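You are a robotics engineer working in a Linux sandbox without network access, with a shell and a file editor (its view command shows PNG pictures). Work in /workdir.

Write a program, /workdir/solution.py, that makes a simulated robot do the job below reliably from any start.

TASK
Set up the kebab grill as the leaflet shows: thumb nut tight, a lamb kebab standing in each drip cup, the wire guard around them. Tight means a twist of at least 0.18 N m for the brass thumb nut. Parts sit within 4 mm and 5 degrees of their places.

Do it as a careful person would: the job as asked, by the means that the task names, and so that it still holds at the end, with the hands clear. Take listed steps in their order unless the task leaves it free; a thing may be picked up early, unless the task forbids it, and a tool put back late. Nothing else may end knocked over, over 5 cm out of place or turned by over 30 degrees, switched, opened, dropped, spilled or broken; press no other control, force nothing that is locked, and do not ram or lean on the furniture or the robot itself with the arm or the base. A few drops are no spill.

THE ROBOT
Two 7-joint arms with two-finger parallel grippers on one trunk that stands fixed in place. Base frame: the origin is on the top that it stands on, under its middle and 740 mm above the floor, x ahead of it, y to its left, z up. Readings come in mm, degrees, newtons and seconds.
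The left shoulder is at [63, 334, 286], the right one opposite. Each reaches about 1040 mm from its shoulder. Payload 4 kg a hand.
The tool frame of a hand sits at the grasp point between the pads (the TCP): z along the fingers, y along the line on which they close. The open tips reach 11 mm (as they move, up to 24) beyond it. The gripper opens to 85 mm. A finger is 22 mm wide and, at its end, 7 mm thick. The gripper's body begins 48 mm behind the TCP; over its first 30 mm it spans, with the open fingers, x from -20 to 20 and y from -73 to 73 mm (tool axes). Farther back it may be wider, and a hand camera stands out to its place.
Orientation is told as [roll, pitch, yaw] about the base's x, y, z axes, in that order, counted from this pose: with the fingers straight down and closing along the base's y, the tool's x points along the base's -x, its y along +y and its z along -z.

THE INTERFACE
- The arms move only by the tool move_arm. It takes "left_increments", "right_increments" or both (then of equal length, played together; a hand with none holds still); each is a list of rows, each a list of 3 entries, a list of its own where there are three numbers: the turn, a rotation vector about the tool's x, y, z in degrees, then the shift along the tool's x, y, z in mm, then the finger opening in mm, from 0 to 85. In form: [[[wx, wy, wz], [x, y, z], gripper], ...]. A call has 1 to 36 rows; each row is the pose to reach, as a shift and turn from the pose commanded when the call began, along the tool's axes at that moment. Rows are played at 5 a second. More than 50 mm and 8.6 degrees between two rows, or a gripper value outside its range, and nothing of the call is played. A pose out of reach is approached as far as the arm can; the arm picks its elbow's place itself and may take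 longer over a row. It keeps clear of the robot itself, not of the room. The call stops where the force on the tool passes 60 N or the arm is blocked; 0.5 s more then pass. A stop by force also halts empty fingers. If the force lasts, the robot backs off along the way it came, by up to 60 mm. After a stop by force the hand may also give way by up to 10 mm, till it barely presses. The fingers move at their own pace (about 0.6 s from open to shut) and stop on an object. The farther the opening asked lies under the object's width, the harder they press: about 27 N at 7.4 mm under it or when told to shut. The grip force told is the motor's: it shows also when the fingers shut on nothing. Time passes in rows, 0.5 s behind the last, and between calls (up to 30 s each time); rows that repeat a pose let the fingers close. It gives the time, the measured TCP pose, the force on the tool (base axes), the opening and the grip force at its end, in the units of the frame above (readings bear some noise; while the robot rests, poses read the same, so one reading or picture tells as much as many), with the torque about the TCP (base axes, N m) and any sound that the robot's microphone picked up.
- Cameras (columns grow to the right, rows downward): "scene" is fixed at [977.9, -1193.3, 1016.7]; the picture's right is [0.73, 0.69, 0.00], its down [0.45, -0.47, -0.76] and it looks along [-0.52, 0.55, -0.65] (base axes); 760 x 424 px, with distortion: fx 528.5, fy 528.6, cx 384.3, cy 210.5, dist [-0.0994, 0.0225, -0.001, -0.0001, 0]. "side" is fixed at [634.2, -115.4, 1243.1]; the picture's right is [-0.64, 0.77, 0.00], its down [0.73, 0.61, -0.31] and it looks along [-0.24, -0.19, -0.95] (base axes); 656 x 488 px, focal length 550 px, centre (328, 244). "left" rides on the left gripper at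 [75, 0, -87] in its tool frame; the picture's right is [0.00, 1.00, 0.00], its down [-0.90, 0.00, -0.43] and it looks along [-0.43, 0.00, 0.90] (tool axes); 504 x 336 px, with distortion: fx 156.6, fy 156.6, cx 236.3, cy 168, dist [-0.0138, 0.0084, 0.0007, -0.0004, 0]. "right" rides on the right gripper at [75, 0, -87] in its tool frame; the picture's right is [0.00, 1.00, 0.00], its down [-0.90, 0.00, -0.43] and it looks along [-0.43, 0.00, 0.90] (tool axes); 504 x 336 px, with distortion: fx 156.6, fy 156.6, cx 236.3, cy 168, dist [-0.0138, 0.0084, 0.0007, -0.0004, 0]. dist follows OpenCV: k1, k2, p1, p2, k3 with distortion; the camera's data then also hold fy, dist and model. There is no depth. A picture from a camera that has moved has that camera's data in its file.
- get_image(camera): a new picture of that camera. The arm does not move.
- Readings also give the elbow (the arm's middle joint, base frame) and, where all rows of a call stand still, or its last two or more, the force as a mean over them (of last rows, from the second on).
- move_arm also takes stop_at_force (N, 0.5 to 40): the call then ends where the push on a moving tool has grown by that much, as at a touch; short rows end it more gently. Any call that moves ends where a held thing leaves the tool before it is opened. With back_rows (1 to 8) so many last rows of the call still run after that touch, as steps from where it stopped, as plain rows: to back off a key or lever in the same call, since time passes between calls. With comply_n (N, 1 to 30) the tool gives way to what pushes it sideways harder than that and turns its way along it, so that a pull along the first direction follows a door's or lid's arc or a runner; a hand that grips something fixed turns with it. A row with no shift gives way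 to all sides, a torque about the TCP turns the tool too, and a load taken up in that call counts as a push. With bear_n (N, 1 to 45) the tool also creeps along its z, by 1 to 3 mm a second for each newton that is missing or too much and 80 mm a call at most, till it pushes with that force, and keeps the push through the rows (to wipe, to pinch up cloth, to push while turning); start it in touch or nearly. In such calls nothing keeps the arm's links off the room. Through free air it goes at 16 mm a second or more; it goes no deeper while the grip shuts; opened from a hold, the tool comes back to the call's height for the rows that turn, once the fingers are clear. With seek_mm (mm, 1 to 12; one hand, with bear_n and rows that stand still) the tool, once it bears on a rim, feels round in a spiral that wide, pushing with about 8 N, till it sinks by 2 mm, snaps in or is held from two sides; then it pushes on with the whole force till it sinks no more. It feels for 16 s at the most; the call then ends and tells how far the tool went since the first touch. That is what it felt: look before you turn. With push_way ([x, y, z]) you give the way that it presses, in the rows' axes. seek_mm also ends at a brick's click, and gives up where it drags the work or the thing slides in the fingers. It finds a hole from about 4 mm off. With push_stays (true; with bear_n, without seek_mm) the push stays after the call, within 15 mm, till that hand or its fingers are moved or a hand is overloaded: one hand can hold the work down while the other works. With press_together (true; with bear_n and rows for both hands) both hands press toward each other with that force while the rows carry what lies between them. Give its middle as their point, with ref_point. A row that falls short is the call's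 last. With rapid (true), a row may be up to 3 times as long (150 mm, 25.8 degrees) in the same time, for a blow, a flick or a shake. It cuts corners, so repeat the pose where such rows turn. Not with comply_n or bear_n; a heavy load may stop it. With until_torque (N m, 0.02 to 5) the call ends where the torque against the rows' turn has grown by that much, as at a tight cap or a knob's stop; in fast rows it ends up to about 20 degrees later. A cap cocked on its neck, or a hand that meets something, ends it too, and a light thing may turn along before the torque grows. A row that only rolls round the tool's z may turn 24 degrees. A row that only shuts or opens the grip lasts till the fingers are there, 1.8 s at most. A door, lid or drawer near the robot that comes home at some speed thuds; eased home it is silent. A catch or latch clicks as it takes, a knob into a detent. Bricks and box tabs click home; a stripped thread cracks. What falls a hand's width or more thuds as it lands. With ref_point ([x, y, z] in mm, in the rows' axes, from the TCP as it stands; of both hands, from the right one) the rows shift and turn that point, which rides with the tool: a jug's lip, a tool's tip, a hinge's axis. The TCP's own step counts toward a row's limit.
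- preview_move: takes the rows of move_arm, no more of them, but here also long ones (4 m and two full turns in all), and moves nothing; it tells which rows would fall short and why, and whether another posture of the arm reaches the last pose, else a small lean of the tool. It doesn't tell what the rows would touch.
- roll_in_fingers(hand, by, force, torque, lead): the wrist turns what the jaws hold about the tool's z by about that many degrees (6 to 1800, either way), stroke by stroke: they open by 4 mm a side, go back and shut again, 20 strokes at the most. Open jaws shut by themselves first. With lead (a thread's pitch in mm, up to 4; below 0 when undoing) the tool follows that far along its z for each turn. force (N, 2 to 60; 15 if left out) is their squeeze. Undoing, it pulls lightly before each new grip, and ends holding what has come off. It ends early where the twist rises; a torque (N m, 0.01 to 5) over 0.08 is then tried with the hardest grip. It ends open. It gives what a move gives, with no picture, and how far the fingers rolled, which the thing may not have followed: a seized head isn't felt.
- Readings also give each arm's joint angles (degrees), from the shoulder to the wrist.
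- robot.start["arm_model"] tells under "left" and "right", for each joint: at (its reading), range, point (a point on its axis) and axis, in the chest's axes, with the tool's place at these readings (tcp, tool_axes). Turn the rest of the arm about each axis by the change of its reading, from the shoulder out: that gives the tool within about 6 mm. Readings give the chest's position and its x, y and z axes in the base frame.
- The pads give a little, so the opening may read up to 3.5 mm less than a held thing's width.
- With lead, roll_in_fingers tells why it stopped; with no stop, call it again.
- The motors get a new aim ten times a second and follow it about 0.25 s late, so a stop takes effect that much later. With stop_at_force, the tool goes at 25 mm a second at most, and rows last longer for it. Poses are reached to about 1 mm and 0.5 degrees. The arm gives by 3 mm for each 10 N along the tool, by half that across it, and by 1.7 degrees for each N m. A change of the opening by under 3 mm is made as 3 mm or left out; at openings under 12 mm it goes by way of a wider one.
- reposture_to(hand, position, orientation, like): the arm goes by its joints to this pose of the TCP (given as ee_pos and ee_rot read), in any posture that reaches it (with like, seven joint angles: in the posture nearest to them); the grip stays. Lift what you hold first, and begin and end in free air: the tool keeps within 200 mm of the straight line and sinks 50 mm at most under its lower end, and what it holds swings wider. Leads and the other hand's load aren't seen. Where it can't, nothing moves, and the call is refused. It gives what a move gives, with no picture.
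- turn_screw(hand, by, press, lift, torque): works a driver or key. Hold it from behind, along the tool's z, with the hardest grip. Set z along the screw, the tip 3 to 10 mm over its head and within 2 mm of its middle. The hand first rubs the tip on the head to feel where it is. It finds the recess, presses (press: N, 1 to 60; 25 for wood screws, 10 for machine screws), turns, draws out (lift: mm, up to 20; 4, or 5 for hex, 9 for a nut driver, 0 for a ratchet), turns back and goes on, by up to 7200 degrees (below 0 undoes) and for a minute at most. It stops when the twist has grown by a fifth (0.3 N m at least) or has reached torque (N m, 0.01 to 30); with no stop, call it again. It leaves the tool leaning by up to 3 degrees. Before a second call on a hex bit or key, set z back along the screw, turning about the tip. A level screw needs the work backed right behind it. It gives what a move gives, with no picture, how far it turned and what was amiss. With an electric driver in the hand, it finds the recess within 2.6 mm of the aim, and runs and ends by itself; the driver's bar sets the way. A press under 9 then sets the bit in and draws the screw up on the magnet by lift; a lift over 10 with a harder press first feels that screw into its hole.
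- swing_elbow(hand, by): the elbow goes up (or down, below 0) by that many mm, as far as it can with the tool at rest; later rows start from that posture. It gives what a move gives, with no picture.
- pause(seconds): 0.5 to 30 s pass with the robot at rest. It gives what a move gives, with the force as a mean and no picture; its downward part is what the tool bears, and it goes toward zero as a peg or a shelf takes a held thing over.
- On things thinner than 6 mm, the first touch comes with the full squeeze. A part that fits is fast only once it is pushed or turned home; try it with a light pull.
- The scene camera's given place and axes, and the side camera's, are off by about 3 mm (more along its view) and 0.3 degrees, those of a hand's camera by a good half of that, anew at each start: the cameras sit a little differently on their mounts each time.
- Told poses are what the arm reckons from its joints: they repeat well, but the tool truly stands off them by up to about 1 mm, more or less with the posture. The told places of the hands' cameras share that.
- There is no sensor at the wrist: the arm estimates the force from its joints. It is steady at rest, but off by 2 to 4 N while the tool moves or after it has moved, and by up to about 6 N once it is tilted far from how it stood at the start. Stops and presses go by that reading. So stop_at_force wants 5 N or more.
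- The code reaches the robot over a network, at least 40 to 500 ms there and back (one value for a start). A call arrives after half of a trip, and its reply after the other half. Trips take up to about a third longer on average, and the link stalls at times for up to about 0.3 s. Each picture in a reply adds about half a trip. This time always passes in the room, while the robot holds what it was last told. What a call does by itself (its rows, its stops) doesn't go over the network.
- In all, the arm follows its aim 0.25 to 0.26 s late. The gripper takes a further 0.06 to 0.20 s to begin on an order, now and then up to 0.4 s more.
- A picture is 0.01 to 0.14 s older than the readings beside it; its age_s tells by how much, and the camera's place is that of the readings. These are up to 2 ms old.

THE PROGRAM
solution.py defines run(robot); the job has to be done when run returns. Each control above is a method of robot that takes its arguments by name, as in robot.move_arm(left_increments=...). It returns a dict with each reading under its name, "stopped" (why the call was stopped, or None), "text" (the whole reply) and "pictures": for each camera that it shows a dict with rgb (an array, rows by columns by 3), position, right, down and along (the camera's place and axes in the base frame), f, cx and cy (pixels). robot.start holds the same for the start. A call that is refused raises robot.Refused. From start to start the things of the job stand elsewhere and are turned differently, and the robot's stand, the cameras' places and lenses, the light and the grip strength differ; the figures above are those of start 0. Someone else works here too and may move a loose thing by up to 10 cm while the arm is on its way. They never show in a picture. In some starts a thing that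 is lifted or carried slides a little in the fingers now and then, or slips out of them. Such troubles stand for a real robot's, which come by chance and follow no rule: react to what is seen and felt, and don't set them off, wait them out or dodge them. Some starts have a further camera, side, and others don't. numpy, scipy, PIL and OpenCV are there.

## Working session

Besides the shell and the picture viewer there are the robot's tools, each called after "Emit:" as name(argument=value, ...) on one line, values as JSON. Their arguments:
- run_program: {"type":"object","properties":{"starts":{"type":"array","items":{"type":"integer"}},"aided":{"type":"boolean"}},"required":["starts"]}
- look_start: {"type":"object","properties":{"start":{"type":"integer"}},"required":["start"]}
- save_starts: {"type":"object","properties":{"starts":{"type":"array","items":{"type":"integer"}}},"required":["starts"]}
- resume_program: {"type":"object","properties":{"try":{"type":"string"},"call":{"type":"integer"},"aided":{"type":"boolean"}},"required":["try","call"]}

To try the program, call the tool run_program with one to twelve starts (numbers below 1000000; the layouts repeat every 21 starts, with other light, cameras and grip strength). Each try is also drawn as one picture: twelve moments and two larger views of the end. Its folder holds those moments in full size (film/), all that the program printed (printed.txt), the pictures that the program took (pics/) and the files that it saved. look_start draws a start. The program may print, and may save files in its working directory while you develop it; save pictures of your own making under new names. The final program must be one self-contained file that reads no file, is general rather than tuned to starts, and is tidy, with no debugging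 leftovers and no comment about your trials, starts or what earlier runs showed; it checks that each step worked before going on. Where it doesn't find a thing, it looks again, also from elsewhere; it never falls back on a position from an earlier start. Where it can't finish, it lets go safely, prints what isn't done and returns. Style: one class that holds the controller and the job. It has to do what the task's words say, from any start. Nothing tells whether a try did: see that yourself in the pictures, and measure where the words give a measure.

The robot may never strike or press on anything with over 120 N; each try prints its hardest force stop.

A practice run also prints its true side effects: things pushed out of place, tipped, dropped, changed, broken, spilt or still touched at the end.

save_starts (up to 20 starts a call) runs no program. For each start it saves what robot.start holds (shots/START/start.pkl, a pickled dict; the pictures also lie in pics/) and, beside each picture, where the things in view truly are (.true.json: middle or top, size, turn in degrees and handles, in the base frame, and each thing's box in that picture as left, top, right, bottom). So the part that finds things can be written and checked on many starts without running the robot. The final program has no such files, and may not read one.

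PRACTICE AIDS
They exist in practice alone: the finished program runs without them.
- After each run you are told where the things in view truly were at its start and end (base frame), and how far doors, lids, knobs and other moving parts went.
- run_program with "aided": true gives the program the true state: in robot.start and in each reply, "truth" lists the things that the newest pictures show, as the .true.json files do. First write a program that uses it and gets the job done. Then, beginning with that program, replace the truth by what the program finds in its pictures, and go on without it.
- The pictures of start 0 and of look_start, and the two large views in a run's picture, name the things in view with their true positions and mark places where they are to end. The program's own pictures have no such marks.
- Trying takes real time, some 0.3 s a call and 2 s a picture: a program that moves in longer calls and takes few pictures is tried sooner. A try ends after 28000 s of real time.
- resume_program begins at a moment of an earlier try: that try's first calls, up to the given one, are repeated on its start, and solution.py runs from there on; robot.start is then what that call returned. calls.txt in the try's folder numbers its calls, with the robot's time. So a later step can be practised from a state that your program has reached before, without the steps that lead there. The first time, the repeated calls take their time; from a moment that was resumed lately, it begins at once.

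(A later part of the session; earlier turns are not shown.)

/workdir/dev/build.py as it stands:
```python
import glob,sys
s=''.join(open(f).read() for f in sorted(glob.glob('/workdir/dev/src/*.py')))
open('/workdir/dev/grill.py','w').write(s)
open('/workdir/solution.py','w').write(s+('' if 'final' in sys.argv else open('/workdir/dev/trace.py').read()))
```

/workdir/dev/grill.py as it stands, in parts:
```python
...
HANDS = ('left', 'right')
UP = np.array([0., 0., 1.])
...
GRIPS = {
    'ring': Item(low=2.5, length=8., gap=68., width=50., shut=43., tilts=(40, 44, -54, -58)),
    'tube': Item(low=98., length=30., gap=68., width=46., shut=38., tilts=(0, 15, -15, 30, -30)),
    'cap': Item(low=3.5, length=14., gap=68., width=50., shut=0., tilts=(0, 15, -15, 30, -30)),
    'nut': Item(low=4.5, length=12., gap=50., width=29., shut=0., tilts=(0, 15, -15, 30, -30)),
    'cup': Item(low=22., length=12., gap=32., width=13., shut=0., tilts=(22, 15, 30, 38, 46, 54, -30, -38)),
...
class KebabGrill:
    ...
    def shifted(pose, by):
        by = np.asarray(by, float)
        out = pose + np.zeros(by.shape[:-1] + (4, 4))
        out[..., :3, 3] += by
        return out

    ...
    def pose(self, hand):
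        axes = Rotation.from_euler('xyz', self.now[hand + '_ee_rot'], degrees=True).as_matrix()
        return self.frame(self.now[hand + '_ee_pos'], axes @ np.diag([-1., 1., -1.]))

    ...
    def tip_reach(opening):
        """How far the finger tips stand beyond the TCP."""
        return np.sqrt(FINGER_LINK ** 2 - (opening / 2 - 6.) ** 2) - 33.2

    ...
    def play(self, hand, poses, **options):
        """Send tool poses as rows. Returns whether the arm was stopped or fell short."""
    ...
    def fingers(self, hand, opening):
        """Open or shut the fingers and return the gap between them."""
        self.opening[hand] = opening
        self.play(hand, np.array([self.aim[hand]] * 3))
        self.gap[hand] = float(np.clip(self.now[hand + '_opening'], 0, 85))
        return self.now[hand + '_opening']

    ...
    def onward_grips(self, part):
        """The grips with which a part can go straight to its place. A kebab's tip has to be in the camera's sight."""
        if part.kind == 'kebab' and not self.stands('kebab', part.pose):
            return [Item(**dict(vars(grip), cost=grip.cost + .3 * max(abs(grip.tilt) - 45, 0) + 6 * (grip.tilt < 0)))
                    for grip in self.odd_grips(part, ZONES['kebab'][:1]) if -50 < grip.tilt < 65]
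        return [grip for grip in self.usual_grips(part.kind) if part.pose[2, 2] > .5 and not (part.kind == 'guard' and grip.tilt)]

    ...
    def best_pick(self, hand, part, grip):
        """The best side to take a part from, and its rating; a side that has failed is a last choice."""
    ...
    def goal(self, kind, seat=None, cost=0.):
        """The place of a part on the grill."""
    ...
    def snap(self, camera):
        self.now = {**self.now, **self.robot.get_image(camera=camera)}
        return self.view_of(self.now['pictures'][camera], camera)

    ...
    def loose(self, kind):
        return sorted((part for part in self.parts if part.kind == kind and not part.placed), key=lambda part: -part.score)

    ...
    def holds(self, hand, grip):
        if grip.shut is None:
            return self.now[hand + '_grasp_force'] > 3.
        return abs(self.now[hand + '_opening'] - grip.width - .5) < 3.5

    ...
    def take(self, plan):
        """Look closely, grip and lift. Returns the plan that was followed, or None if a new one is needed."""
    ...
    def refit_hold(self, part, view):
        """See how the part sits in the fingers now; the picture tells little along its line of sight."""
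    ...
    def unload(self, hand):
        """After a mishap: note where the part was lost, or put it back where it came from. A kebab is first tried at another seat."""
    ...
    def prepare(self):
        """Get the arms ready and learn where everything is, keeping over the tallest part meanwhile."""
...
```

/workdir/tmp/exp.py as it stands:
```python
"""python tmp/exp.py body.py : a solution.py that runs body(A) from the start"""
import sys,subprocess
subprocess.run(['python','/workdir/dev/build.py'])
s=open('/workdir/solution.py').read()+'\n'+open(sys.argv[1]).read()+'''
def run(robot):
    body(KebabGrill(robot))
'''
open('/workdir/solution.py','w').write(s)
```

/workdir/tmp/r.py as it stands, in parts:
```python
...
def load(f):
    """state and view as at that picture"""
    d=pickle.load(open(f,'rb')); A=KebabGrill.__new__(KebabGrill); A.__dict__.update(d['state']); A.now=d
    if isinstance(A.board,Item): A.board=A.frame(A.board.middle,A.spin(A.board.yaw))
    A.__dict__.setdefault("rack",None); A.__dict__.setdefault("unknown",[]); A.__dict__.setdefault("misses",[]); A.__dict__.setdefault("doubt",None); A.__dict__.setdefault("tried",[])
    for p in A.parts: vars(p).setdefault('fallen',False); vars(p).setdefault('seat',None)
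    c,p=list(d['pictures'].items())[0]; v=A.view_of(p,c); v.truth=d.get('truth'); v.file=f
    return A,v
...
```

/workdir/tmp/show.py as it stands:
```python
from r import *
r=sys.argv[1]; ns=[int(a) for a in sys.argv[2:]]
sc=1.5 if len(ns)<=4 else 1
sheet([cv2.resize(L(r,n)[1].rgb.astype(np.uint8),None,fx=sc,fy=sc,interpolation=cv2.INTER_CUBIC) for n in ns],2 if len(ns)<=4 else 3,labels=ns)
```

```bash
cd /workdir; cat dev/src/5_parts.py
```

```text
    # ---------------------------------------------------------------- finding the round parts

    def edges(self, view, soft=0.):
        """For each pixel the direction of the edge there, as its doubled angle, scaled by its clarity."""
        if not hasattr(view, 'edges'):
            logs = np.log(self.blur(view.rgb, .7) + 15)
            layers = 2.5 * logs - 1.5 * logs.mean(axis=-1, keepdims=True)
            x, y = cv2.Scharr(layers, -1, 1, 0) / 32, cv2.Scharr(layers, -1, 0, 1) / 32
            xx, yy, xy = (x * x).sum(-1), (y * y).sum(-1), (x * y).sum(-1)
            scale = self.in_sight(view) / (1.5 * self.blur(xx + yy, 2.) + .4 * (xx + yy) + .003)
            view.edges = {0.: np.dstack([(yy - xx) * scale, -2 * xy * scale])}
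        if soft not in view.edges:
            view.edges[soft] = self.blur(view.edges[0.], soft) * (1 + soft / 2)
        return view.edges[soft]

    def along(self, view, pixels, tangents, soft):
        """How well edges of the picture run through the pixels in the given directions."""
        field, (x, y) = self.sample(self.edges(view, soft), pixels), np.moveaxis(tangents, -1, 0)
        return (field[..., 0] * (x * x - y * y) + field[..., 1] * 2 * x * y) / (x * x + y * y + 1e-6)

    def match(self, view, kind, poses, soft=0.):
        """How well a part of this kind shows at each of the poses, from 0 to about 1."""
        marks = MARKS[kind]
        local = (np.linalg.inv(view.pose) @ poses).astype(np.float32)
        eye = np.linalg.inv(local)[:, :3, 3]

        def seen(points):
            return self.lens(view, self.apply(local, points.astype(np.float32)))

        total = np.zeros(len(poses))
        for radius, height, weight in marks.rims:
            around = self.flat(np.linspace(0., 360., int(12 + radius), endpoint=False))
            pixels = seen(radius * around + height * UP)
            values = self.along(view, pixels, np.roll(pixels, 1, axis=1) - np.roll(pixels, -1, axis=1), soft)
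            if weight < 0:
                values *= 2 * (eye @ around.T > radius)
            total += abs(weight) * values.mean(axis=1)
        if marks.hole:
            height, inner, outer, weight = marks.hole
            around = self.flat(np.arange(0., 360., 45.))
            hole, wall = (self.sample(self.hue(view, 'light'), seen(radius * around + height * UP)) for radius in (inner, outer))
            shown = self.sample(self.in_sight(view), seen(outer * around + height * UP)).min(axis=1)
            total += weight * shown * np.tanh((wall - hole) / .3).mean(axis=1)
        if marks.sides:
            radius, low, high, weight = marks.sides
            graze = np.degrees(np.arccos(np.minimum(radius / np.hypot(eye[:, 0], eye[:, 1]), 1.)))
            for side in (-1, 1):
                pixels = seen(radius * self.flat(self.bearing(eye) + side * graze)[:, None]
                              + np.linspace(low, high, 16)[:, None] * UP)
                total += weight / 2 * self.along(view, pixels, np.gradient(pixels, axis=1), soft).mean(axis=1) * (graze > 0)
        return total

    def nudged(self, pose, pivot, changes):
        """The pose shifted by changes[:3] and turned by changes[3:] about the point `pivot` up its axis."""
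        centre = pose[:3, 3] + pivot * pose[:3, 2]
        axes = self.turn(changes[..., 3:]) @ pose[:3, :3]
        return self.frame(centre + changes[..., :3] - pivot * axes[..., 2], axes)

    @staticmethod
    def part(kind, pose, score):
        return Item(kind=kind, pose=pose, score=score, placed=False, fallen=False, seat=None)

    @staticmethod
    def stands(kind, pose):
        return pose[2, 2] > (.99 if kind == 'kebab' else .7)

    def measure(self, kind, pose):
        """The way of matching that suits a part at this pose."""
        if kind in ('tube', 'guard') or self.stands(kind, pose):
            return self.match
        return self.stripes if kind == 'kebab' else self.outline

    def fit(self, views, kind, pose, freedoms, soft=0., rounds=12, count=100, measure=None):
        """The best match near `pose`; the rows of `freedoms` are the likely shifts and turns."""
        freedoms, measure = np.array(freedoms, float), measure or self.measure(kind, pose)
        pivot = MARKS[kind].rims[0][1] if measure == self.match else SHAPES[kind][-1][2] / 2

        def score(trials):
            poses = self.nudged(pose, pivot, trials @ freedoms)
            return sum(measure(view, kind, poses, soft) for view in views) / len(views) - .004 * (trials ** 2).sum(axis=1)

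        best, top = self.climb(score, np.zeros(len(freedoms)), np.ones(len(freedoms)), rounds, count)
        return self.nudged(pose, pivot, best @ freedoms), top

    def refit(self, views, kind, pose, shift=3., lean=16., measure=None):
        """Fit a loose part, first roughly and then finely. Returns its pose and how well it shows."""
        freedoms = np.zeros((5, 6))
        freedoms[:3, :3], freedoms[3:, 3:] = shift * np.eye(3), lean * pose[:3, :2].T
        pose, _ = self.fit(views, kind, pose, freedoms, 1.2, 9, 120, measure)
        return self.fit(views, kind, pose, freedoms / 2.5, 0., 9, 80, measure)

    def sights(self, view, points):
        """How much a picture counts for each point: nothing where it's hidden, more where it's near."""
        shown = self.sample(self.in_sight(view), self.project(view, points)) > .9
        return shown * (300 / np.linalg.norm(points - view.pose[:3, 3], axis=-1)) ** 3

    def witnesses(self, views, point, most=4):
        """The pictures that show the surroundings of a point best."""
        points = point + 20 * self.flat(np.arange(0., 360., 90.))
        weights = np.array([self.sights(view, points).min() for view in views])
        return [views[index] for index in np.argsort(-weights)[:most] if weights[index] > 0]

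    def mapped(self, views, grid, measure):
        """The mean over the pictures of `measure(view, points)` on a grid of points."""
        total, weight = np.zeros(grid.shape[:-1]), np.full(grid.shape[:-1], .3)
        for view in views:
            share = self.sights(view, grid)
            shown = share > .1
            if shown.any():
                total[shown] += share[shown] * measure(view, grid[shown])
                weight[shown] += share[shown]
        return (total / weight).astype(np.float32)

    def disc_map(self, views, grid, radius, stuff=None, sign=1.):
        """How much there seems to be a disc at each point, with more of `stuff` in it than around it."""
        around = radius * self.flat(np.linspace(0., 360., int(14 + radius / 6), endpoint=False))

        def measure(view, points):
            middle, rim = self.project(view, points[:, None]), self.project(view, points[:, None] + around)
            value = self.along(view, rim, np.roll(rim, 1, axis=1) - np.roll(rim, -1, axis=1), 1.2).mean(axis=1)
            if stuff is None:
                return value
            inside, outside = (self.sample(self.hue(view, stuff), middle + share * (rim - middle)) for share in (.65, 1.35))
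            return .6 * value + .4 * np.clip(sign * (inside - outside) / .15, -1, 1).mean(axis=1)

        return self.mapped(views, grid, measure)

    @staticmethod
    def peaks(scores, grid, least, most):
        scores = scores + np.linspace(0, 1e-6, scores.size).reshape(scores.shape)
        spots = np.argwhere((scores == ndimage.maximum_filter(scores, 11)) & (scores > least))
        return [grid[tuple(spot)] for spot in sorted(spots, key=lambda spot: -scores[tuple(spot)])[:most]]

    @staticmethod
    def grid(low, high, step=4.):
        """Evenly spaced points on the top."""
        return np.stack(np.meshgrid(np.arange(low[0], high[0], step), np.arange(low[1], high[1], step), [0.]), -1)[:, :, 0]

    def mosaic(self, views, grid, stuff):
        return self.mapped(views, grid, lambda view, points: self.sample(self.hue(view, stuff), self.project(view, points)))

    def slabs(self, image, grid, half, most):
        """The likeliest rectangles that are brighter in the image than their border, as (x, y, yaw)."""
        reach = np.full(2, 4 * (np.hypot(*half) // 4) + 24)
        offsets, yaws, scores = self.grid(-reach, reach + 1), np.arange(0., 180., 7.5), []
        for yaw in yaws:
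            beyond = (abs(offsets @ self.spin(yaw))[..., :2] - half).max(axis=-1)
            inside, border = beyond < 0, (beyond > 2) & (beyond < 16)
            scores.append(cv2.filter2D(image, -1, inside / inside.sum() - border / border.sum()))
        return self.peaks(np.max(scores, axis=0), grid + yaws[np.argmax(scores, axis=0), None] * UP, .05, most)

    def find_board(self, views, grid):
        """The board that some of the parts lie on, or None."""
        image = self.mosaic(views, grid + BOARD_Z * UP, 'pale')
        outward = self.flat(np.arange(0., 360., 90.))[:, None]
        border = (outward + np.linspace(-.95, .95, 24)[:, None] * np.cross(UP, outward)) * [*BOARD_HALF, 0.]

        def score(trials):
            poses = self.frame(trials * [1, 1, 0], self.spin(trials[:, 2]))
            inside, outside = (self.sample(image, (self.apply(poses, points.reshape(-1, 3)) - grid[0, 0])[..., :2] / 4)
                               for points in (border - 3 * outward, border + 3 * outward))
            sides = np.tanh((inside - outside) / .5).reshape(len(trials), 4, -1).mean(axis=2)
            return (sides.mean(axis=1) + sides.min(axis=1)) / 2

        guesses = self.slabs(np.maximum(image, -.15), grid, BOARD_HALF, 4)
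        fits = [self.climb(score, guess + [0, 0, turn], [9., 9., 4.], count=240) for guess in guesses for turn in (0, 90)]
        best, top = max(fits, key=lambda fit: fit[1], default=(None, 0.))
        return self.frame(best * [1, 1, 0], self.spin(best[2])) if top > .15 else None

    def roughness(self, views, pose):
        """How uneven the face of a supposed cap looks."""
        points = np.vstack([radius * self.flat(np.arange(0., 360., 20.)) for radius in (8., 12., 16., 20.)])
        slopes = points + UP
        shades = [self.sample(self.hue(view, 'light'), self.project(view, self.apply(pose, points + 14 * UP))) for view in views]
        return np.median([np.std(shade - slopes @ np.linalg.lstsq(slopes, shade)[0]) for shade in shades])

    def identify(self, views, point, kinds=('cup', 'cap', 'ring')):
        """The part whose widest rim is at about `point`; it may lean on something."""
        views, found = self.witnesses(views, point), []
        for lean in ([0., 0., 0.], *(30 * self.flat(np.arange(0., 360., 90.)))) if views else ():
            for kind in kinds:
                pivot = MARKS[kind].rims[0][1]
                guess = self.nudged(self.frame(point - pivot * UP), pivot, np.r_[0., 0., 0., lean])
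                pose, score = self.refit(views, kind, guess, 4., 14.)
                if kind == 'cap':
                    score -= np.clip(3 * (self.roughness(views, pose) - .04), 0, .3)
                found.append(self.part(kind, pose, score))
            found.sort(key=lambda part: -part.score)
            if found[0].score > .66:
                break
            kinds = [part.kind for part in found[:1]]
        return found[0] if found else None

    def find_small(self, views, grid, known=()):
        """The cups, the cap, the ring and the nut, but for those at the known places."""
        found = []
        discs = np.maximum(*(self.disc_map(views, grid + height * UP, 23.5, 'warmth', -1.) for height in (14., 27.)))
        nuts = self.disc_map(views, grid + 21 * UP, 14.5, 'brass')
        for scores, most, kinds in ((discs, 12, ('cup', 'cap', 'ring')), (nuts, 4, ('nut',))):
            for point in self.peaks(scores, grid + 21 * UP, .45, most):
                if all(np.hypot(*(point - place)[:2]) > 20 for place in known) and np.hypot(*(point - self.grill)[:2]) > 115:
                    found.append(self.identify(views, point, kinds))
        return [part for part in found if part and part.score > .35]

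    def find_tube(self, views, grid):
        """The glass tube, standing or lying."""
        apart = np.linalg.norm(grid - self.grill, axis=-1) > 115
        tops = self.peaks(self.disc_map(views, grid + 135 * UP, 22.) * apart, grid + 135 * UP, .25, 3)
        guesses = [self.frame(top - 130 * UP) for top in tops]
        cool = cv2.morphologyEx(self.mosaic(views, grid + 27 * UP, 'warmth'), cv2.MORPH_BLACKHAT, np.ones((17, 17)))
        for x, y, yaw in self.slabs(np.tanh(cool / .1) * apart, grid, (65., 23.), 4):
            guesses.append(self.frame([x, y, 27.] - 65 * self.flat(yaw), self.turn(self.swing(UP, self.flat(yaw)))))
        found = []
        for guess in guesses:
            seen = self.witnesses(views, guess[:3, 3] + 100 * guess[:3, 2])
            if seen:
                pose, score = self.refit(seen, 'tube', guess, 4., 3.)
                found.append(self.part('tube', pose, score))
        return sorted((part for part in found if part.score > .35), key=lambda part: -part.score)[:1]

    def kebab_score(self, view, poses):
        """How much there seems to be meat under a dark handle at each pose."""
        meat, handle = (self.project(view, self.apply(poses, np.linspace(*span)[:, None] * UP))
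                        for span in ((50., 135., 10), (148., 176., 5)))
        dark = self.sample(self.hue(view, 'black'), handle) * (1 - self.sample(self.hue(view, 'meat'), handle))
        return (self.sample(self.hue(view, 'meat'), meat).mean(axis=-1) * np.maximum(dark.mean(axis=-1), 0)) ** .5

    def find_kebabs(self, views, grid):
        """The kebabs that stand in their rack."""
        scores = self.mapped(views, grid + 165 * UP, lambda view, points: self.kebab_score(view, self.frame(points - 165 * UP)))
        fits = [self.fit_handle(views, self.frame(point)) for point in self.peaks(scores, grid + BOARD_Z * UP, .15, SEATS + 2)
                if np.hypot(*(point - self.grill)[:2]) > 115]
        return [self.part('kebab', pose, score) for pose, score in fits if score > .55]

    def fit_handle(self, views, pose):
        """An upright kebab with its handle where the pictures have it, and how well that shows."""
        views = self.witnesses(views, pose[:3, 3] + 170 * UP)

        def score(trials):
            poses = self.shifted(pose, trials * [1, 1, 0])
            total = sum(self.match(view, 'kebab', poses, .7) + self.kebab_score(view, poses) for view in views)
            return total / max(len(views), 1) - .001 * (trials ** 2).sum(axis=1)

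        best, top = self.climb(score, np.zeros(3), [4., 4., 0.], 8, 100)
        return self.shifted(pose, best), top

    def fit_rack(self, kebabs):
        """The rack, from the kebabs that stand in its holes."""
        feet = np.array([part.pose[:3, 3] * [1, 1, 0] for part in kebabs])
        known = None if self.rack is None else self.apply(self.rack, HOLES)

        def score(trials):
            holes = self.apply(self.frame(trials * [1, 1, 0], self.spin(trials[:, 2])), HOLES)
            misfit = np.minimum(np.linalg.norm(holes[:, None] - feet[:, None], axis=-1).min(axis=2), 25.)
            return -(misfit ** 2).sum(axis=1) - (0. if known is None else np.linalg.norm(holes - known, axis=-1).sum(axis=1) / 4)

        best, _ = max((self.climb(score, feet.mean(axis=0) + yaw * UP, [30., 30., 20.], count=320) for yaw in range(0, 360, 60)),
                      key=lambda fit: fit[1])
        return self.frame(best * [1, 1, 0], self.spin(best[2]))

    def fit_guard(self, views, pose, shift=4.):
        """The guard near `pose`, with x toward one of its two black tabs, and how well it shows."""
        pose, score = self.fit(views, 'guard', pose, np.diag([shift, shift, 1., 1., 1., 0.])[:5], 1.)
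        poses = pose @ self.frame(axes=self.spin(np.arange(-90., 90.)))
        marks = np.array([(x, y, 145.) for y in (-20., -10., 0., 10., 20.) for x in (-112., -106., 106., 112.)])
        weights = np.repeat([-1.5, 1., 1., 1., -1.5], 4)
        dark = 0.
        for view in views:
            pixels = self.project(view, self.apply(poses, marks))
            cool = np.clip(1 - 8 * self.sample(self.hue(view, 'warmth'), pixels), 0, 1)
            shown = self.sample(self.in_sight(view), pixels).reshape(-1, 5, 4).min(axis=1)
            dark += (self.sample(self.hue(view, 'black'), pixels) * cool * np.tile(shown, 5)) @ weights
        return poses[ndimage.gaussian_filter1d(dark, 1.5, mode='wrap').argmax()], score

    def find_guard(self, views, grid):
        for point in self.peaks(self.disc_map(views, grid + 148 * UP, GUARD_RADIUS), grid, .3, 1):
            pose, score = self.fit_guard(self.witnesses(views, point + 148 * UP), self.frame(point))
            if score > .35:
                return [self.part('guard', pose, score)]
        return []
```

```bash
cd /workdir/runs; awk '/== choose guard/{p=1} p' 040_start47/log.txt | grep -v 'no way' | cut -c1-200 | head -30; cat 040_start47/printed.txt | head; ls 040_start47 | grep guard
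```

```text
[1667|122] == choose guard[253.8 489.2   1.9]/0 seat None left score 7.0 lean 0>0 
[1677|123] examine [158] guard[254.7 488.2   0. ]/0 moved [ 0.9 -1.1 -1.9] [78.]
[1684|123] examine [158, 159] guard[254.8 487.7   0. ]/0 moved [ 0.  -0.5  0. ] [77. 62.]
[1694|123] hold 160 foot moved [-1.7 -1.   1.2] turned [-0.8 -0.7 -0. ] 48  
[1694|123] take ok op 5.1 F [-0.5, -3.4, -1.9] stop 
[1700|124] !! follow raised RuntimeError('the left hand was stopped on its way (let go)')
[1703|124] -- unload 160 guard[259.7 476.   12.2]/1
[1716|125] track 161 [330.9   9.9   0. ] -2.0 went 1.5 
[1716|125] -- search [258.4 475.   86.2] 164 fallen [] missing []
[1716|126] == choose guard[262.  492.9   1.7]/0 seat None left score 7.0 lean 0>0 
[1720|126] examine [165] guard[262.6 493.    0. ]/0 moved [ 0.6  0.  -1.7] [79.]
[1728|126] examine [165, 166] guard[262.2 492.2   0. ]/0 moved [-0.4 -0.8  0. ] [79. 64.]
[1740|127] hold 167 foot moved [-1.  -0.9  1.3] turned [-0.8 -0.5  0. ] 48  
[1740|127] take ok op 5.1 F [-1.1, -1.2, -1.5] stop 
[1750|127] hold 168 foot moved [ 1.9 31.3 16.1] turned [-9.9  2.4 -0.1] 60  
[1752|128] hold 169 foot moved [-0.7 18.8  6.8] turned [-6.5 -0.2  0.2] 57  
[1755|128] hold 170 foot moved [-3.5 23.9  5.3] turned [-8.4 -0.9  0.5] 55  
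[1770|128] !! lower raised RuntimeError('the guard slipped out')
[1773|128] -- unload 170 guard[330.6  10.   10.2]/0
[1801|133] track 171 [330.9   9.9   0. ] -2.0 went 0.0 
[1806|134] track 175 [326.7  10.5   0. ] -1.5 went 4.8 
[1811|135] lean 1.0 score 1.6 !! WEAK
[1818|135] track 177 [326.7  10.5   0. ] -1.5 went 0.0 
[1825|136] lean 3.1 score 0.2 !! WEAK
[1825|136] seated 178 kebab[266.6  42.3  58. ]/2 [0. 0. 0.] [4.] !! NOT SEATED
[1825|136] -- gone kebab[266.6  42.3  58. ]/2 [-6.  0. -2.  6.]
[1829|137] track 179 [332.3  12.    0. ] 0.5 went 7.8 !! MOVED
[1834|138] lean 7.8 score 3.0 !! WEAK
[1839|139] track 181 [332.3  12.    0. ] 0.5 went 0.0 
[1846|140] lean 8.1 score 3.5 !! WEAK
PLAN {'nut': 0, 'kebab': 1, 'guard': 1}
DROP kebab [360. 217.  55.] t 1268
DROP guard [260. 477.  57.] t 1696
TIME CAP
158_take_guard.pkl
159_take_guard.pkl
160_lift_guard.pkl
165_take_guard.pkl
166_take_guard.pkl
167_lift_guard.pkl
168_sight_guard.pkl
169_sight_guard.pkl
170_sight_guard.pkl
```

```bash
cd /workdir/runs; ls 039_start21 | grep -v pkl; ls 039_start21/film; grep -c 'seated.*kebab' 039_start21/log.txt; grep 'seated' 039_start21/log.txt | cut -c1-120; cd ../tmp; python show.py 040_start47 167 168 169 170
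```

```text
calls.txt
film
film.png
log.txt
pics
printed.txt
solution.py
00_0s.png
01_36s.png
02_73s.png
03_124s.png
04_179s.png
05_252s.png
06_521s.png
07_719s.png
08_936s.png
09_1097s.png
10_1284s.png
11_1444s.png
7
[186|21] seated 30 ring[ 244.4 -251.4   48. ]/0 [-0.5 -0.5  0. ] [56.] 
[234|22] seated 34 tube[ 244.6 -249.7   58. ]/0 [-0.2  1.1  0. ] [43.] 
[278|23] seated 38 cap[ 245.5 -251.1  182. ]/0 [1.  0.3 0. ] [58.] 
[600|30] seated 45 cup[ 184.1 -221.9   48. ]/0 [ 0.5 -0.8  0. ] [95.] 
[640|31] seated 49 cup[ 229.1 -316.8   48. ]/0 [-0.3 -0.3  0. ] [86.] 
[681|32] seated 53 cup[ 286.8 -303.9   48. ]/0 [-0.2  0.2  0. ] [86.] 
[727|34] seated 57 cup[ 288.1 -198.1   48. ]/0 [1.  0.2 0. ] [85.] 
[797|38] seated 61 cup[ 228.9 -183.8   48. ]/0 [-0.7  0.2  0. ] [89.] 
[843|39] seated 65 cup[ 312.6 -251.2   48. ]/0 [ 0.1 -0.2  0. ] [86.] 
[906|42] seated 69 cup[ 182.4 -280.5   48. ]/0 [ 0.1 -0.8  0. ] [90.] 
[972|49] seated 76 kebab[ 183.1 -281.3   58. ]/2 [0. 0. 0.] [70.] 
[1033|54] seated 83 kebab[ 183.1 -222.1   58. ]/2 [0. 0. 0.] [36.] 
[1106|62] seated 90 kebab[ 229.7 -317.6   58. ]/2 [0. 0. 0.] [71.] 
[1172|68] seated 97 kebab[ 228.7 -184.1   58. ]/3 [0. 0. 0.] [34.] 
[1229|74] seated 104 kebab[ 287. -304.   58.]/2 [0. 0. 0.] [72.] 
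[1292|80] seated 111 kebab[ 288.9 -197.3   58. ]/2 [0. 0. 0.] [46.] 
[1352|85] seated 118 kebab[ 313.7 -251.3   58. ]/1 [0. 0. 0.] [22.] 
[1438|89] seated 127 guard[ 245.5 -252.1   40. ]/0 [ 0.9 -1.2  0. ] [49.] 
```

View /workdir/tmp/a.png

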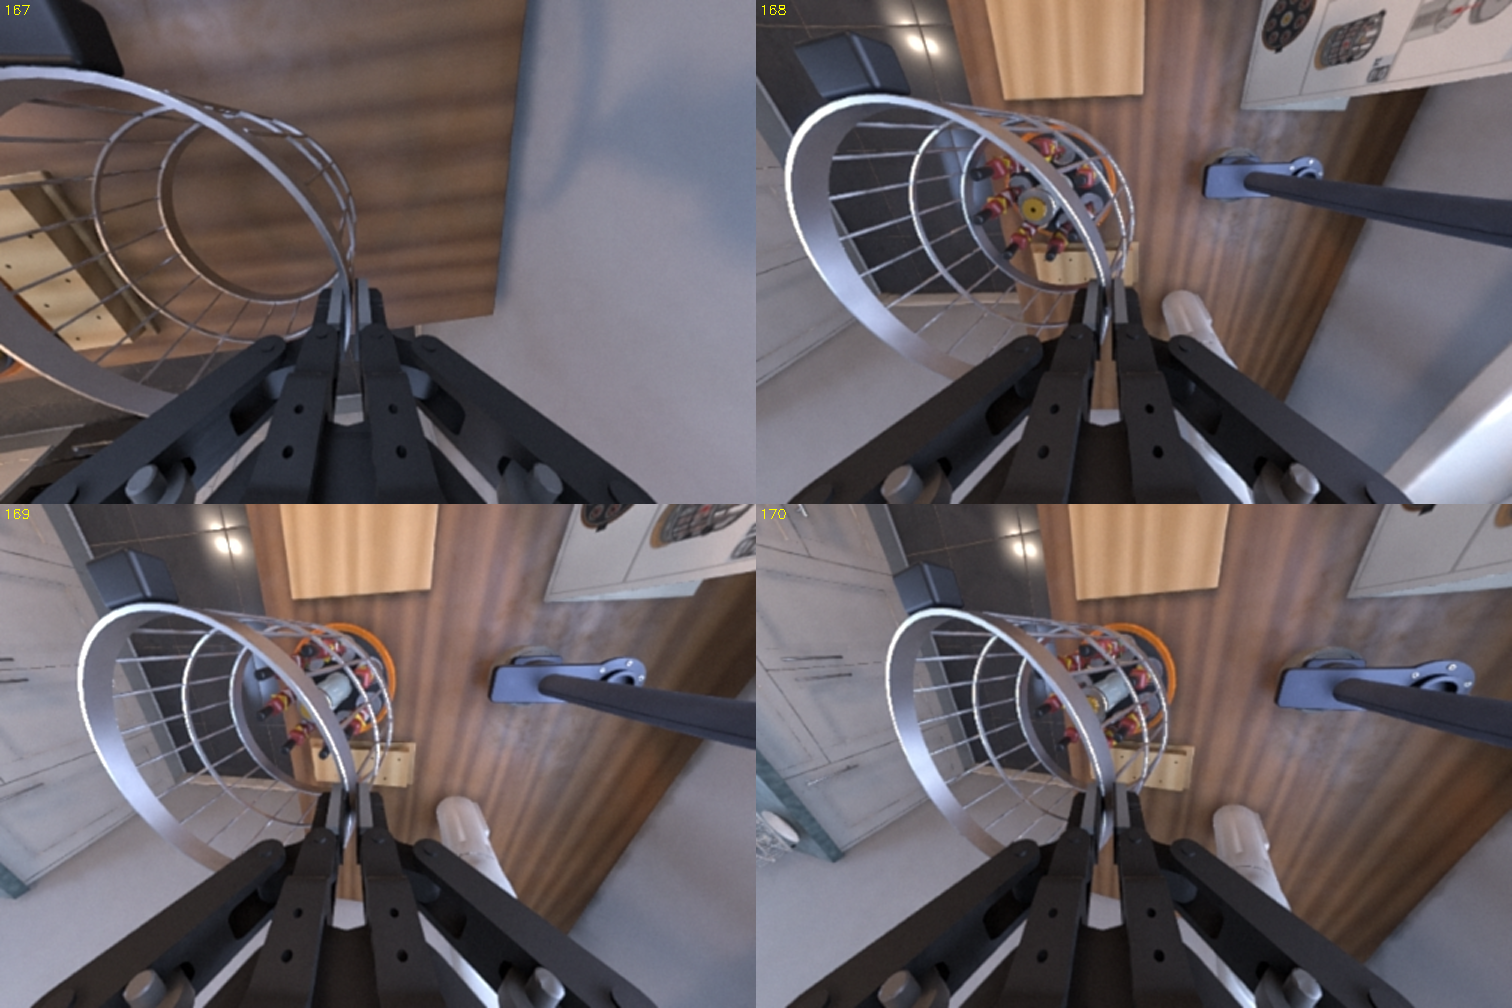

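```bash
cd /workdir/tmp; cat > b4.py <<'E'
def body(A):
    A.prepare()
    g=A.loose('guard')[0]
    for depth in (-14,-8,-4,0,3,6):
        GRIPS['guard'].low=132.6+depth
        grips=A.onward_grips(g)
        c=[(A.best_pick(h,g,grip),h,grip) for h in HANDS for grip in grips]
        (sc,pick),h,grip=max(c,key=lambda c:c[0][0])
        plan=Item(score=sc,part=g,hand=h,grip=grip,goal=A.goal('guard'),pick=pick,put=pick,grips=grips)
        try:
            A.take(plan)
        except RuntimeError as e:
            print(depth,'take',e)
            if A.load[h]: A.unload(h)
            continue
        def rep(t):
            P=A.pose(h)@g.hold
            print(depth,t,'sag %.1f'%np.degrees(np.arccos(P[2,2])),'tip z in guard %.1f'%(np.linalg.inv(g.hold)@[0,0,A.tip_reach(4.5),1])[2],'op',A.now[h+'_opening'],'F',A.now[h+'_grasp_force'],A.now[h+'_force'],A.now[h+'_torque'])
        rep('lift')
        s=A.aim[h]
        try:
            for k in range(2):
                A.play(h,np.array([A.shifted(s,z*UP) for z in (45,90,45,0,45,90,45,0)]))
                A.refit_hold(g,A.snap(h)); rep('shaken')
        except RuntimeError as e: print(depth,e)
        A.unload(h)
E
python exp.py b4.py
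```

```text
(no output)
```

Emit:
run_program(starts=[4,5,47], aided=true)

```text
start 4: the program crashed; ended at 152 s after 95 calls; force stops 0; side effects: none; picture: runs/041_start4/film.png
truly, at the start (base frame, mm): orange grill base middle [343.0, -292.0, 102.0], turned 94.0 degrees; ceramic ring middle [315.0, -479.0, 19.0], turned 90.0 degrees; glass tube middle [244.0, -732.0, 65.0], turned -50.0 degrees; tube cap middle [242.0, -498.0, 7.0], turned 178.0 degrees; drip cup middle [526.0, -753.0, 22.0], turned -82.0 degrees; lamb kebab middle [483.0, -129.0, 100.0], turned 90.0 degrees; drip cup middle [451.0, -764.0, 17.0], turned -137.0 degrees; lamb kebab middle [423.0, -132.0, 100.0], turned 140.0 degrees; drip cup middle [537.0, -564.0, 18.0], turned 19.0 degrees; lamb kebab middle [363.0, -129.0, 100.0], turned -170.0 degrees; drip cup middle [551.0, -452.0, 17.0], turned -176.0 degrees; lamb kebab middle [307.0, -133.0, 100.0], turned -120.0 degrees; drip cup middle [362.0, -729.0, 27.0], turned -120.0 degrees; lamb kebab middle [457.0, -81.0, 100.0], turned -70.0 degrees; drip cup middle [446.0, -649.0, 27.0], turned -11.0 degrees; lamb kebab middle [397.0, -77.0, 100.0], turned -20.0 degrees
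truly, at the end (base frame, mm): orange grill base middle [343.0, -292.0, 102.0], turned 94.0 degrees; ceramic ring middle [315.0, -479.0, 19.0], turned 90.0 degrees; glass tube middle [244.0, -732.0, 65.0], turned -50.0 degrees; tube cap middle [242.0, -498.0, 7.0], turned 178.0 degrees; drip cup middle [526.0, -753.0, 22.0], turned -82.0 degrees; lamb kebab middle [483.0, -129.0, 100.0], turned 90.0 degrees; drip cup middle [451.0, -764.0, 17.0], turned -137.0 degrees; lamb kebab middle [423.0, -132.0, 100.0], turned 140.0 degrees; drip cup middle [537.0, -564.0, 18.0], turned 19.0 degrees; lamb kebab middle [363.0, -129.0, 100.0], turned -170.0 degrees; drip cup middle [551.0, -452.0, 17.0], turned -176.0 degrees; lamb kebab middle [307.0, -133.0, 100.0], turned -120.0 degrees; drip cup middle [362.0, -729.0, 27.0], turned -120.0 degrees; lamb kebab middle [457.0, -81.0, 100.0], turned -70.0 degrees; drip cup middle [446.0, -649.0, 27.0], turned -11.0 degrees; lamb kebab middle [397.0, -77.0, 100.0], turned -20.0 degrees
-14 lift sag 1.6 tip z in guard 117.0 op 4.0 F 28.7 [1.4, 0.3, -2.5] [-0.19, 0.31, 0.0]
-14 shaken sag 1.5 tip z in guard 116.9 op 4.0 F 28.7 [0.5, -2.1, -1.1] [0.15, 0.11, 0.14]
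-14 shaken sag 1.5 tip z in guard 116.5 op 4.0 F 28.9 [-0.6, -0.8, -1.8] [-0.06, 0.05, -0.03]
-8 lift sag 9.4 tip z in guard 116.5 op 85.2 F 0.0 [0.9, -1.3, 0.2] [0.18, 0.17, -0.04]
-8 the guard hangs askew
Traceback (most recent call last):
  File "solution.py", line 2174, in run
    body(KebabGrill(robot))
    ~~~~^^^^^^^^^^^^^^^^^^^
  File "solution.py", line 2171, in body
    A.unload(h)
    ~~~~~~~~^^^
  File "solution.py", line 2052, in new
    r = old(s, *a, **k)
  File "solution.py", line 1949, in unload
    if not self.holds(hand, part.grip):
                            ^^^^^^^^^
AttributeError: 'NoneType' object has no attribute 'grip'

start 5: the program ran to its end; ended at 369 s after 205 calls; force stops 0; side effects: none; picture: runs/041_start5/film.png
truly, at the start (base frame, mm): orange grill base middle [245.0, 0.0, 102.0], turned 90.0 degrees; ceramic ring middle [215.0, -179.0, 19.0], turned 90.0 degrees; glass tube middle [274.0, -487.0, 65.0], turned -142.0 degrees; tube cap middle [152.0, -268.0, 9.0], turned 178.0 degrees; drip cup middle [401.0, -390.0, 27.0], turned -177.0 degrees; lamb kebab middle [383.0, 171.0, 100.0], turned 90.0 degrees; drip cup middle [372.0, -493.0, 17.0], turned 128.0 degrees; lamb kebab middle [323.0, 168.0, 100.0], turned 140.0 degrees; drip cup middle [375.0, -253.0, 27.0], turned 90.0 degrees; lamb kebab middle [263.0, 171.0, 100.0], turned -170.0 degrees; drip cup middle [436.0, -151.0, 21.0], turned -103.0 degrees; lamb kebab middle [207.0, 167.0, 100.0], turned -120.0 degrees; drip cup middle [279.0, -397.0, 27.0], turned 94.0 degrees; lamb kebab middle [357.0, 219.0, 100.0], turned -70.0 degrees; drip cup middle [176.0, -341.0, 27.0], turned -175.0 degrees; lamb kebab middle [297.0, 223.0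, 100.0], turned -20.0 degrees
truly, at the end (base frame, mm): orange grill base middle [245.0, 0.0, 102.0], turned 90.0 degrees; ceramic ring middle [215.0, -179.0, 19.0], turned 90.0 degrees; glass tube middle [274.0, -487.0, 65.0], turned -142.0 degrees; tube cap middle [152.0, -268.0, 9.0], turned 178.0 degrees; drip cup middle [401.0, -390.0, 27.0], turned -177.0 degrees; lamb kebab middle [383.0, 171.0, 100.0], turned 90.0 degrees; drip cup middle [372.0, -493.0, 17.0], turned 128.0 degrees; lamb kebab middle [323.0, 168.0, 100.0], turned 140.0 degrees; drip cup middle [375.0, -253.0, 27.0], turned 90.0 degrees; lamb kebab middle [263.0, 171.0, 100.0], turned -170.0 degrees; drip cup middle [436.0, -151.0, 21.0], turned -103.0 degrees; lamb kebab middle [207.0, 167.0, 100.0], turned -120.0 degrees; drip cup middle [279.0, -397.0, 27.0], turned 94.0 degrees; lamb kebab middle [357.0, 219.0, 100.0], turned -70.0 degrees; drip cup middle [176.0, -341.0, 27.0], turned -175.0 degrees; lamb kebab middle [297.0, 223.0, 100.0], turned -20.0 degrees
-14 lift sag 0.6 tip z in guard 118.9 op 4.0 F 18.9 [1.5, 1.0, -3.1] [-0.31, -0.04, 0.09]
-14 shaken sag 0.1 tip z in guard 119.0 op 4.0 F 18.3 [0.7, -1.0, -1.1] [0.19, -0.19, 0.1]
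-14 shaken sag 0.2 tip z in guard 118.9 op 4.0 F 19.2 [0.4, -1.3, -1.9] [0.07, -0.18, 0.09]
-8 lift sag 1.8 tip z in guard 124.2 op 3.2 F 18.0 [1.7, 0.4, -2.2] [0.04, 0.45, 0.07]
-8 shaken sag 3.1 tip z in guard 123.1 op 3.5 F 18.4 [0.2, -1.3, -2.7] [0.22, 0.13, 0.09]
-8 shaken sag 4.2 tip z in guard 126.4 op 4.0 F 18.9 [0.5, -1.5, -2.5] [0.29, 0.3, 0.15]
-4 lift sag 2.2 tip z in guard 127.1 op 3.2 F 18.7 [0.6, 1.1, -1.7] [0.16, 0.2, 0.19]
-4 shaken sag 3.4 tip z in guard 126.8 op 3.5 F 18.6 [0.8, 0.3, -1.8] [-0.01, 0.29, 0.15]
-4 shaken sag 3.2 tip z in guard 125.6 op 3.5 F 18.2 [2.0, 0.5, -2.4] [-0.02, 0.29, -0.02]
0 lift sag 2.6 tip z in guard 131.1 op 3.5 F 18.8 [1.8, -1.2, -3.7] [0.43, 0.4, -0.06]
0 shaken sag 7.1 tip z in guard 130.0 op 4.8 F 19.8 [0.3, -0.6, -2.1] [0.21, 0.29, 0.06]
0 shaken sag 13.3 tip z in guard 131.9 op 5.6 F 20.9 [0.1, -0.8, -2.0] [0.16, 0.2, 0.04]
3 lift sag 6.9 tip z in guard 131.1 op 4.5 F 19.1 [1.6, -0.9, -2.6] [0.23, 0.25, -0.02]
3 shaken sag 13.9 tip z in guard 133.0 op 5.6 F 21.2 [0.2, 0.5, -0.9] [0.14, 0.05, 0.01]
3 shaken sag 13.4 tip z in guard 134.8 op 5.1 F 19.6 [0.7, -0.7, -0.1] [-0.05, 0.13, 0.18]
6 lift sag 14.4 tip z in guard 135.5 op 5.1 F 20.2 [0.2, -1.6, -1.8] [0.35, 0.16, 0.1]
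6 shaken sag 13.5 tip z in guard 138.2 op 4.5 F 19.3 [0.6, 0.1, -0.1] [0.07, 0.08, 0.17]
6 the guard hangs askew

start 47: the program crashed; ended at 360 s after 187 calls; force stops 0; side effects: none; picture: runs/041_start47/film.png
truly, at the start (base frame, mm): orange grill base middle [245.0, 0.0, 102.0], turned 90.0 degrees; ceramic ring middle [215.0, -179.0, 19.0], turned 90.0 degrees; glass tube middle [274.0, -487.0, 65.0], turned -142.0 degrees; tube cap middle [152.0, -268.0, 9.0], turned 178.0 degrees; drip cup middle [401.0, -390.0, 27.0], turned -177.0 degrees; lamb kebab middle [383.0, 171.0, 100.0], turned 90.0 degrees; drip cup middle [372.0, -493.0, 17.0], turned 128.0 degrees; lamb kebab middle [323.0, 168.0, 100.0], turned 140.0 degrees; drip cup middle [375.0, -253.0, 27.0], turned 90.0 degrees; lamb kebab middle [263.0, 171.0, 100.0], turned -170.0 degrees; drip cup middle [436.0, -151.0, 21.0], turned -103.0 degrees; lamb kebab middle [207.0, 167.0, 100.0], turned -120.0 degrees; drip cup middle [279.0, -397.0, 27.0], turned 94.0 degrees; lamb kebab middle [357.0, 219.0, 100.0], turned -70.0 degrees; drip cup middle [176.0, -341.0, 27.0], turned -175.0 degrees; lamb kebab middle [297.0, 223.0, 100.0], turned -20.0 degrees
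truly, at the end (base frame, mm): orange grill base middle [245.0, 0.0, 102.0], turned 90.0 degrees; ceramic ring middle [215.0, -179.0, 19.0], turned 90.0 degrees; glass tube middle [274.0, -487.0, 65.0], turned -142.0 degrees; tube cap middle [152.0, -268.0, 9.0], turned 178.0 degrees; drip cup middle [401.0, -390.0, 27.0], turned -177.0 degrees; lamb kebab middle [383.0, 171.0, 100.0], turned 90.0 degrees; drip cup middle [372.0, -493.0, 17.0], turned 128.0 degrees; lamb kebab middle [323.0, 168.0, 100.0], turned 140.0 degrees; drip cup middle [375.0, -253.0, 27.0], turned 90.0 degrees; lamb kebab middle [263.0, 171.0, 100.0], turned -170.0 degrees; drip cup middle [436.0, -151.0, 21.0], turned -103.0 degrees; lamb kebab middle [207.0, 167.0, 100.0], turned -120.0 degrees; drip cup middle [279.0, -397.0, 27.0], turned 94.0 degrees; lamb kebab middle [357.0, 219.0, 100.0], turned -70.0 degrees; drip cup middle [176.0, -341.0, 27.0], turned -175.0 degrees; lamb kebab middle [297.0, 223.0, 100.0], turned -20.0 degrees
z in guard 117.8 op 4.5 F 28.5 [-1.2, -2.3, -4.1] [0.49, -0.4, 0.21]
-14 shaken sag 0.4 tip z in guard 117.4 op 4.5 F 28.4 [-2.3, -1.5, -2.2] [0.43, -0.57, 0.18]
-8 lift sag 1.2 tip z in guard 124.3 op 4.8 F 28.4 [-3.2, -0.9, -2.3] [0.29, -0.69, 0.02]
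-8 shaken sag 1.1 tip z in guard 124.5 op 4.8 F 28.5 [-1.3, -0.1, -2.3] [0.2, -0.34, 0.14]
-8 shaken sag 1.2 tip z in guard 124.7 op 4.8 F 28.5 [-1.0, -2.0, -2.6] [0.54, -0.29, 0.13]
-4 lift sag 1.2 tip z in guard 123.6 op 3.2 F 26.9 [-1.1, -1.4, -3.2] [0.51, -0.32, -0.06]
-4 shaken sag 1.5 tip z in guard 123.6 op 3.2 F 26.5 [-0.9, -1.9, -1.3] [0.45, -0.34, 0.06]
-4 shaken sag 1.5 tip z in guard 123.6 op 3.2 F 26.5 [-2.2, -2.2, -2.6] [0.62, -0.41, 0.19]
0 lift sag 1.8 tip z in guard 127.5 op 3.2 F 26.8 [-2.0, -1.6, -2.9] [0.59, -0.16, -0.07]
0 shaken sag 1.4 tip z in guard 127.3 op 3.2 F 26.6 [-1.0, -1.3, -4.6] [0.51, -0.08, 0.09]
0 shaken sag 1.4 tip z in guard 127.5 op 3.2 F 27.4 [-3.1, -1.7, -4.0] [0.56, -0.33, 0.14]
3 lift sag 2.1 tip z in guard 130.5 op 3.5 F 27.2 [-1.4, -0.3, -3.4] [0.41, -0.17, 0.03]
3 shaken sag 2.0 tip z in guard 130.6 op 3.5 F 26.7 [-0.2, -0.6, -2.6] [0.39, 0.14, 0.09]
3 shaken sag 2.0 tip z in guard 130.7 op 3.5 F 26.8 [-4.0, -1.6, -3.1] [0.41, -0.49, 0.13]
6 lift sag 5.4 tip z in guard 134.5 op 3.8 F 27.8 [-1.2, -2.1, -4.0] [0.54, -0.09, -0.08]
6 the guard hangs askew
Traceback (most recent call last):
  File "solution.py", line 2174, in run
    body(KebabGrill(robot))
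    ~~~~^^^^^^^^^^^^^^^^^^^
  File "solution.py", line 2171, in body
    A.unload(h)
    ~~~~~~~~^^^
  File "solution.py", line 2052, in new
    r = old(s, *a, **k)
  File "solution.py", line 1964, in unload
    return self.set_down(hand, part.origin, part.grip.gap - part.grip.width)
           ~~~~~~~~~~~~~^^^^^^^^^^^^^^^^^^^^^^^^^^^^^^^^^^^^^^^^^^^^^^^^^^^^
  File "solution.py", line 2052, in new
    r = old(s, *a, **k)
  File "solution.py", line 1865, in set_down
    self.carry(hand, self.shifted(pose, 45 * UP))
    ~~~~~~~~~~^^^^^^^^^^^^^^^^^^^^^^^^^^^^^^^^^^^
  File "solution.py", line 1846, in carry
    self.check_hold(hand)
    ~~~~~~~~~~~~~~~^^^^^^
  File "solution.py", line 1615, in check_hold
    raise RuntimeError(f'the {self.load[hand].kind} slipped out')
RuntimeError: the guard slipped out
```

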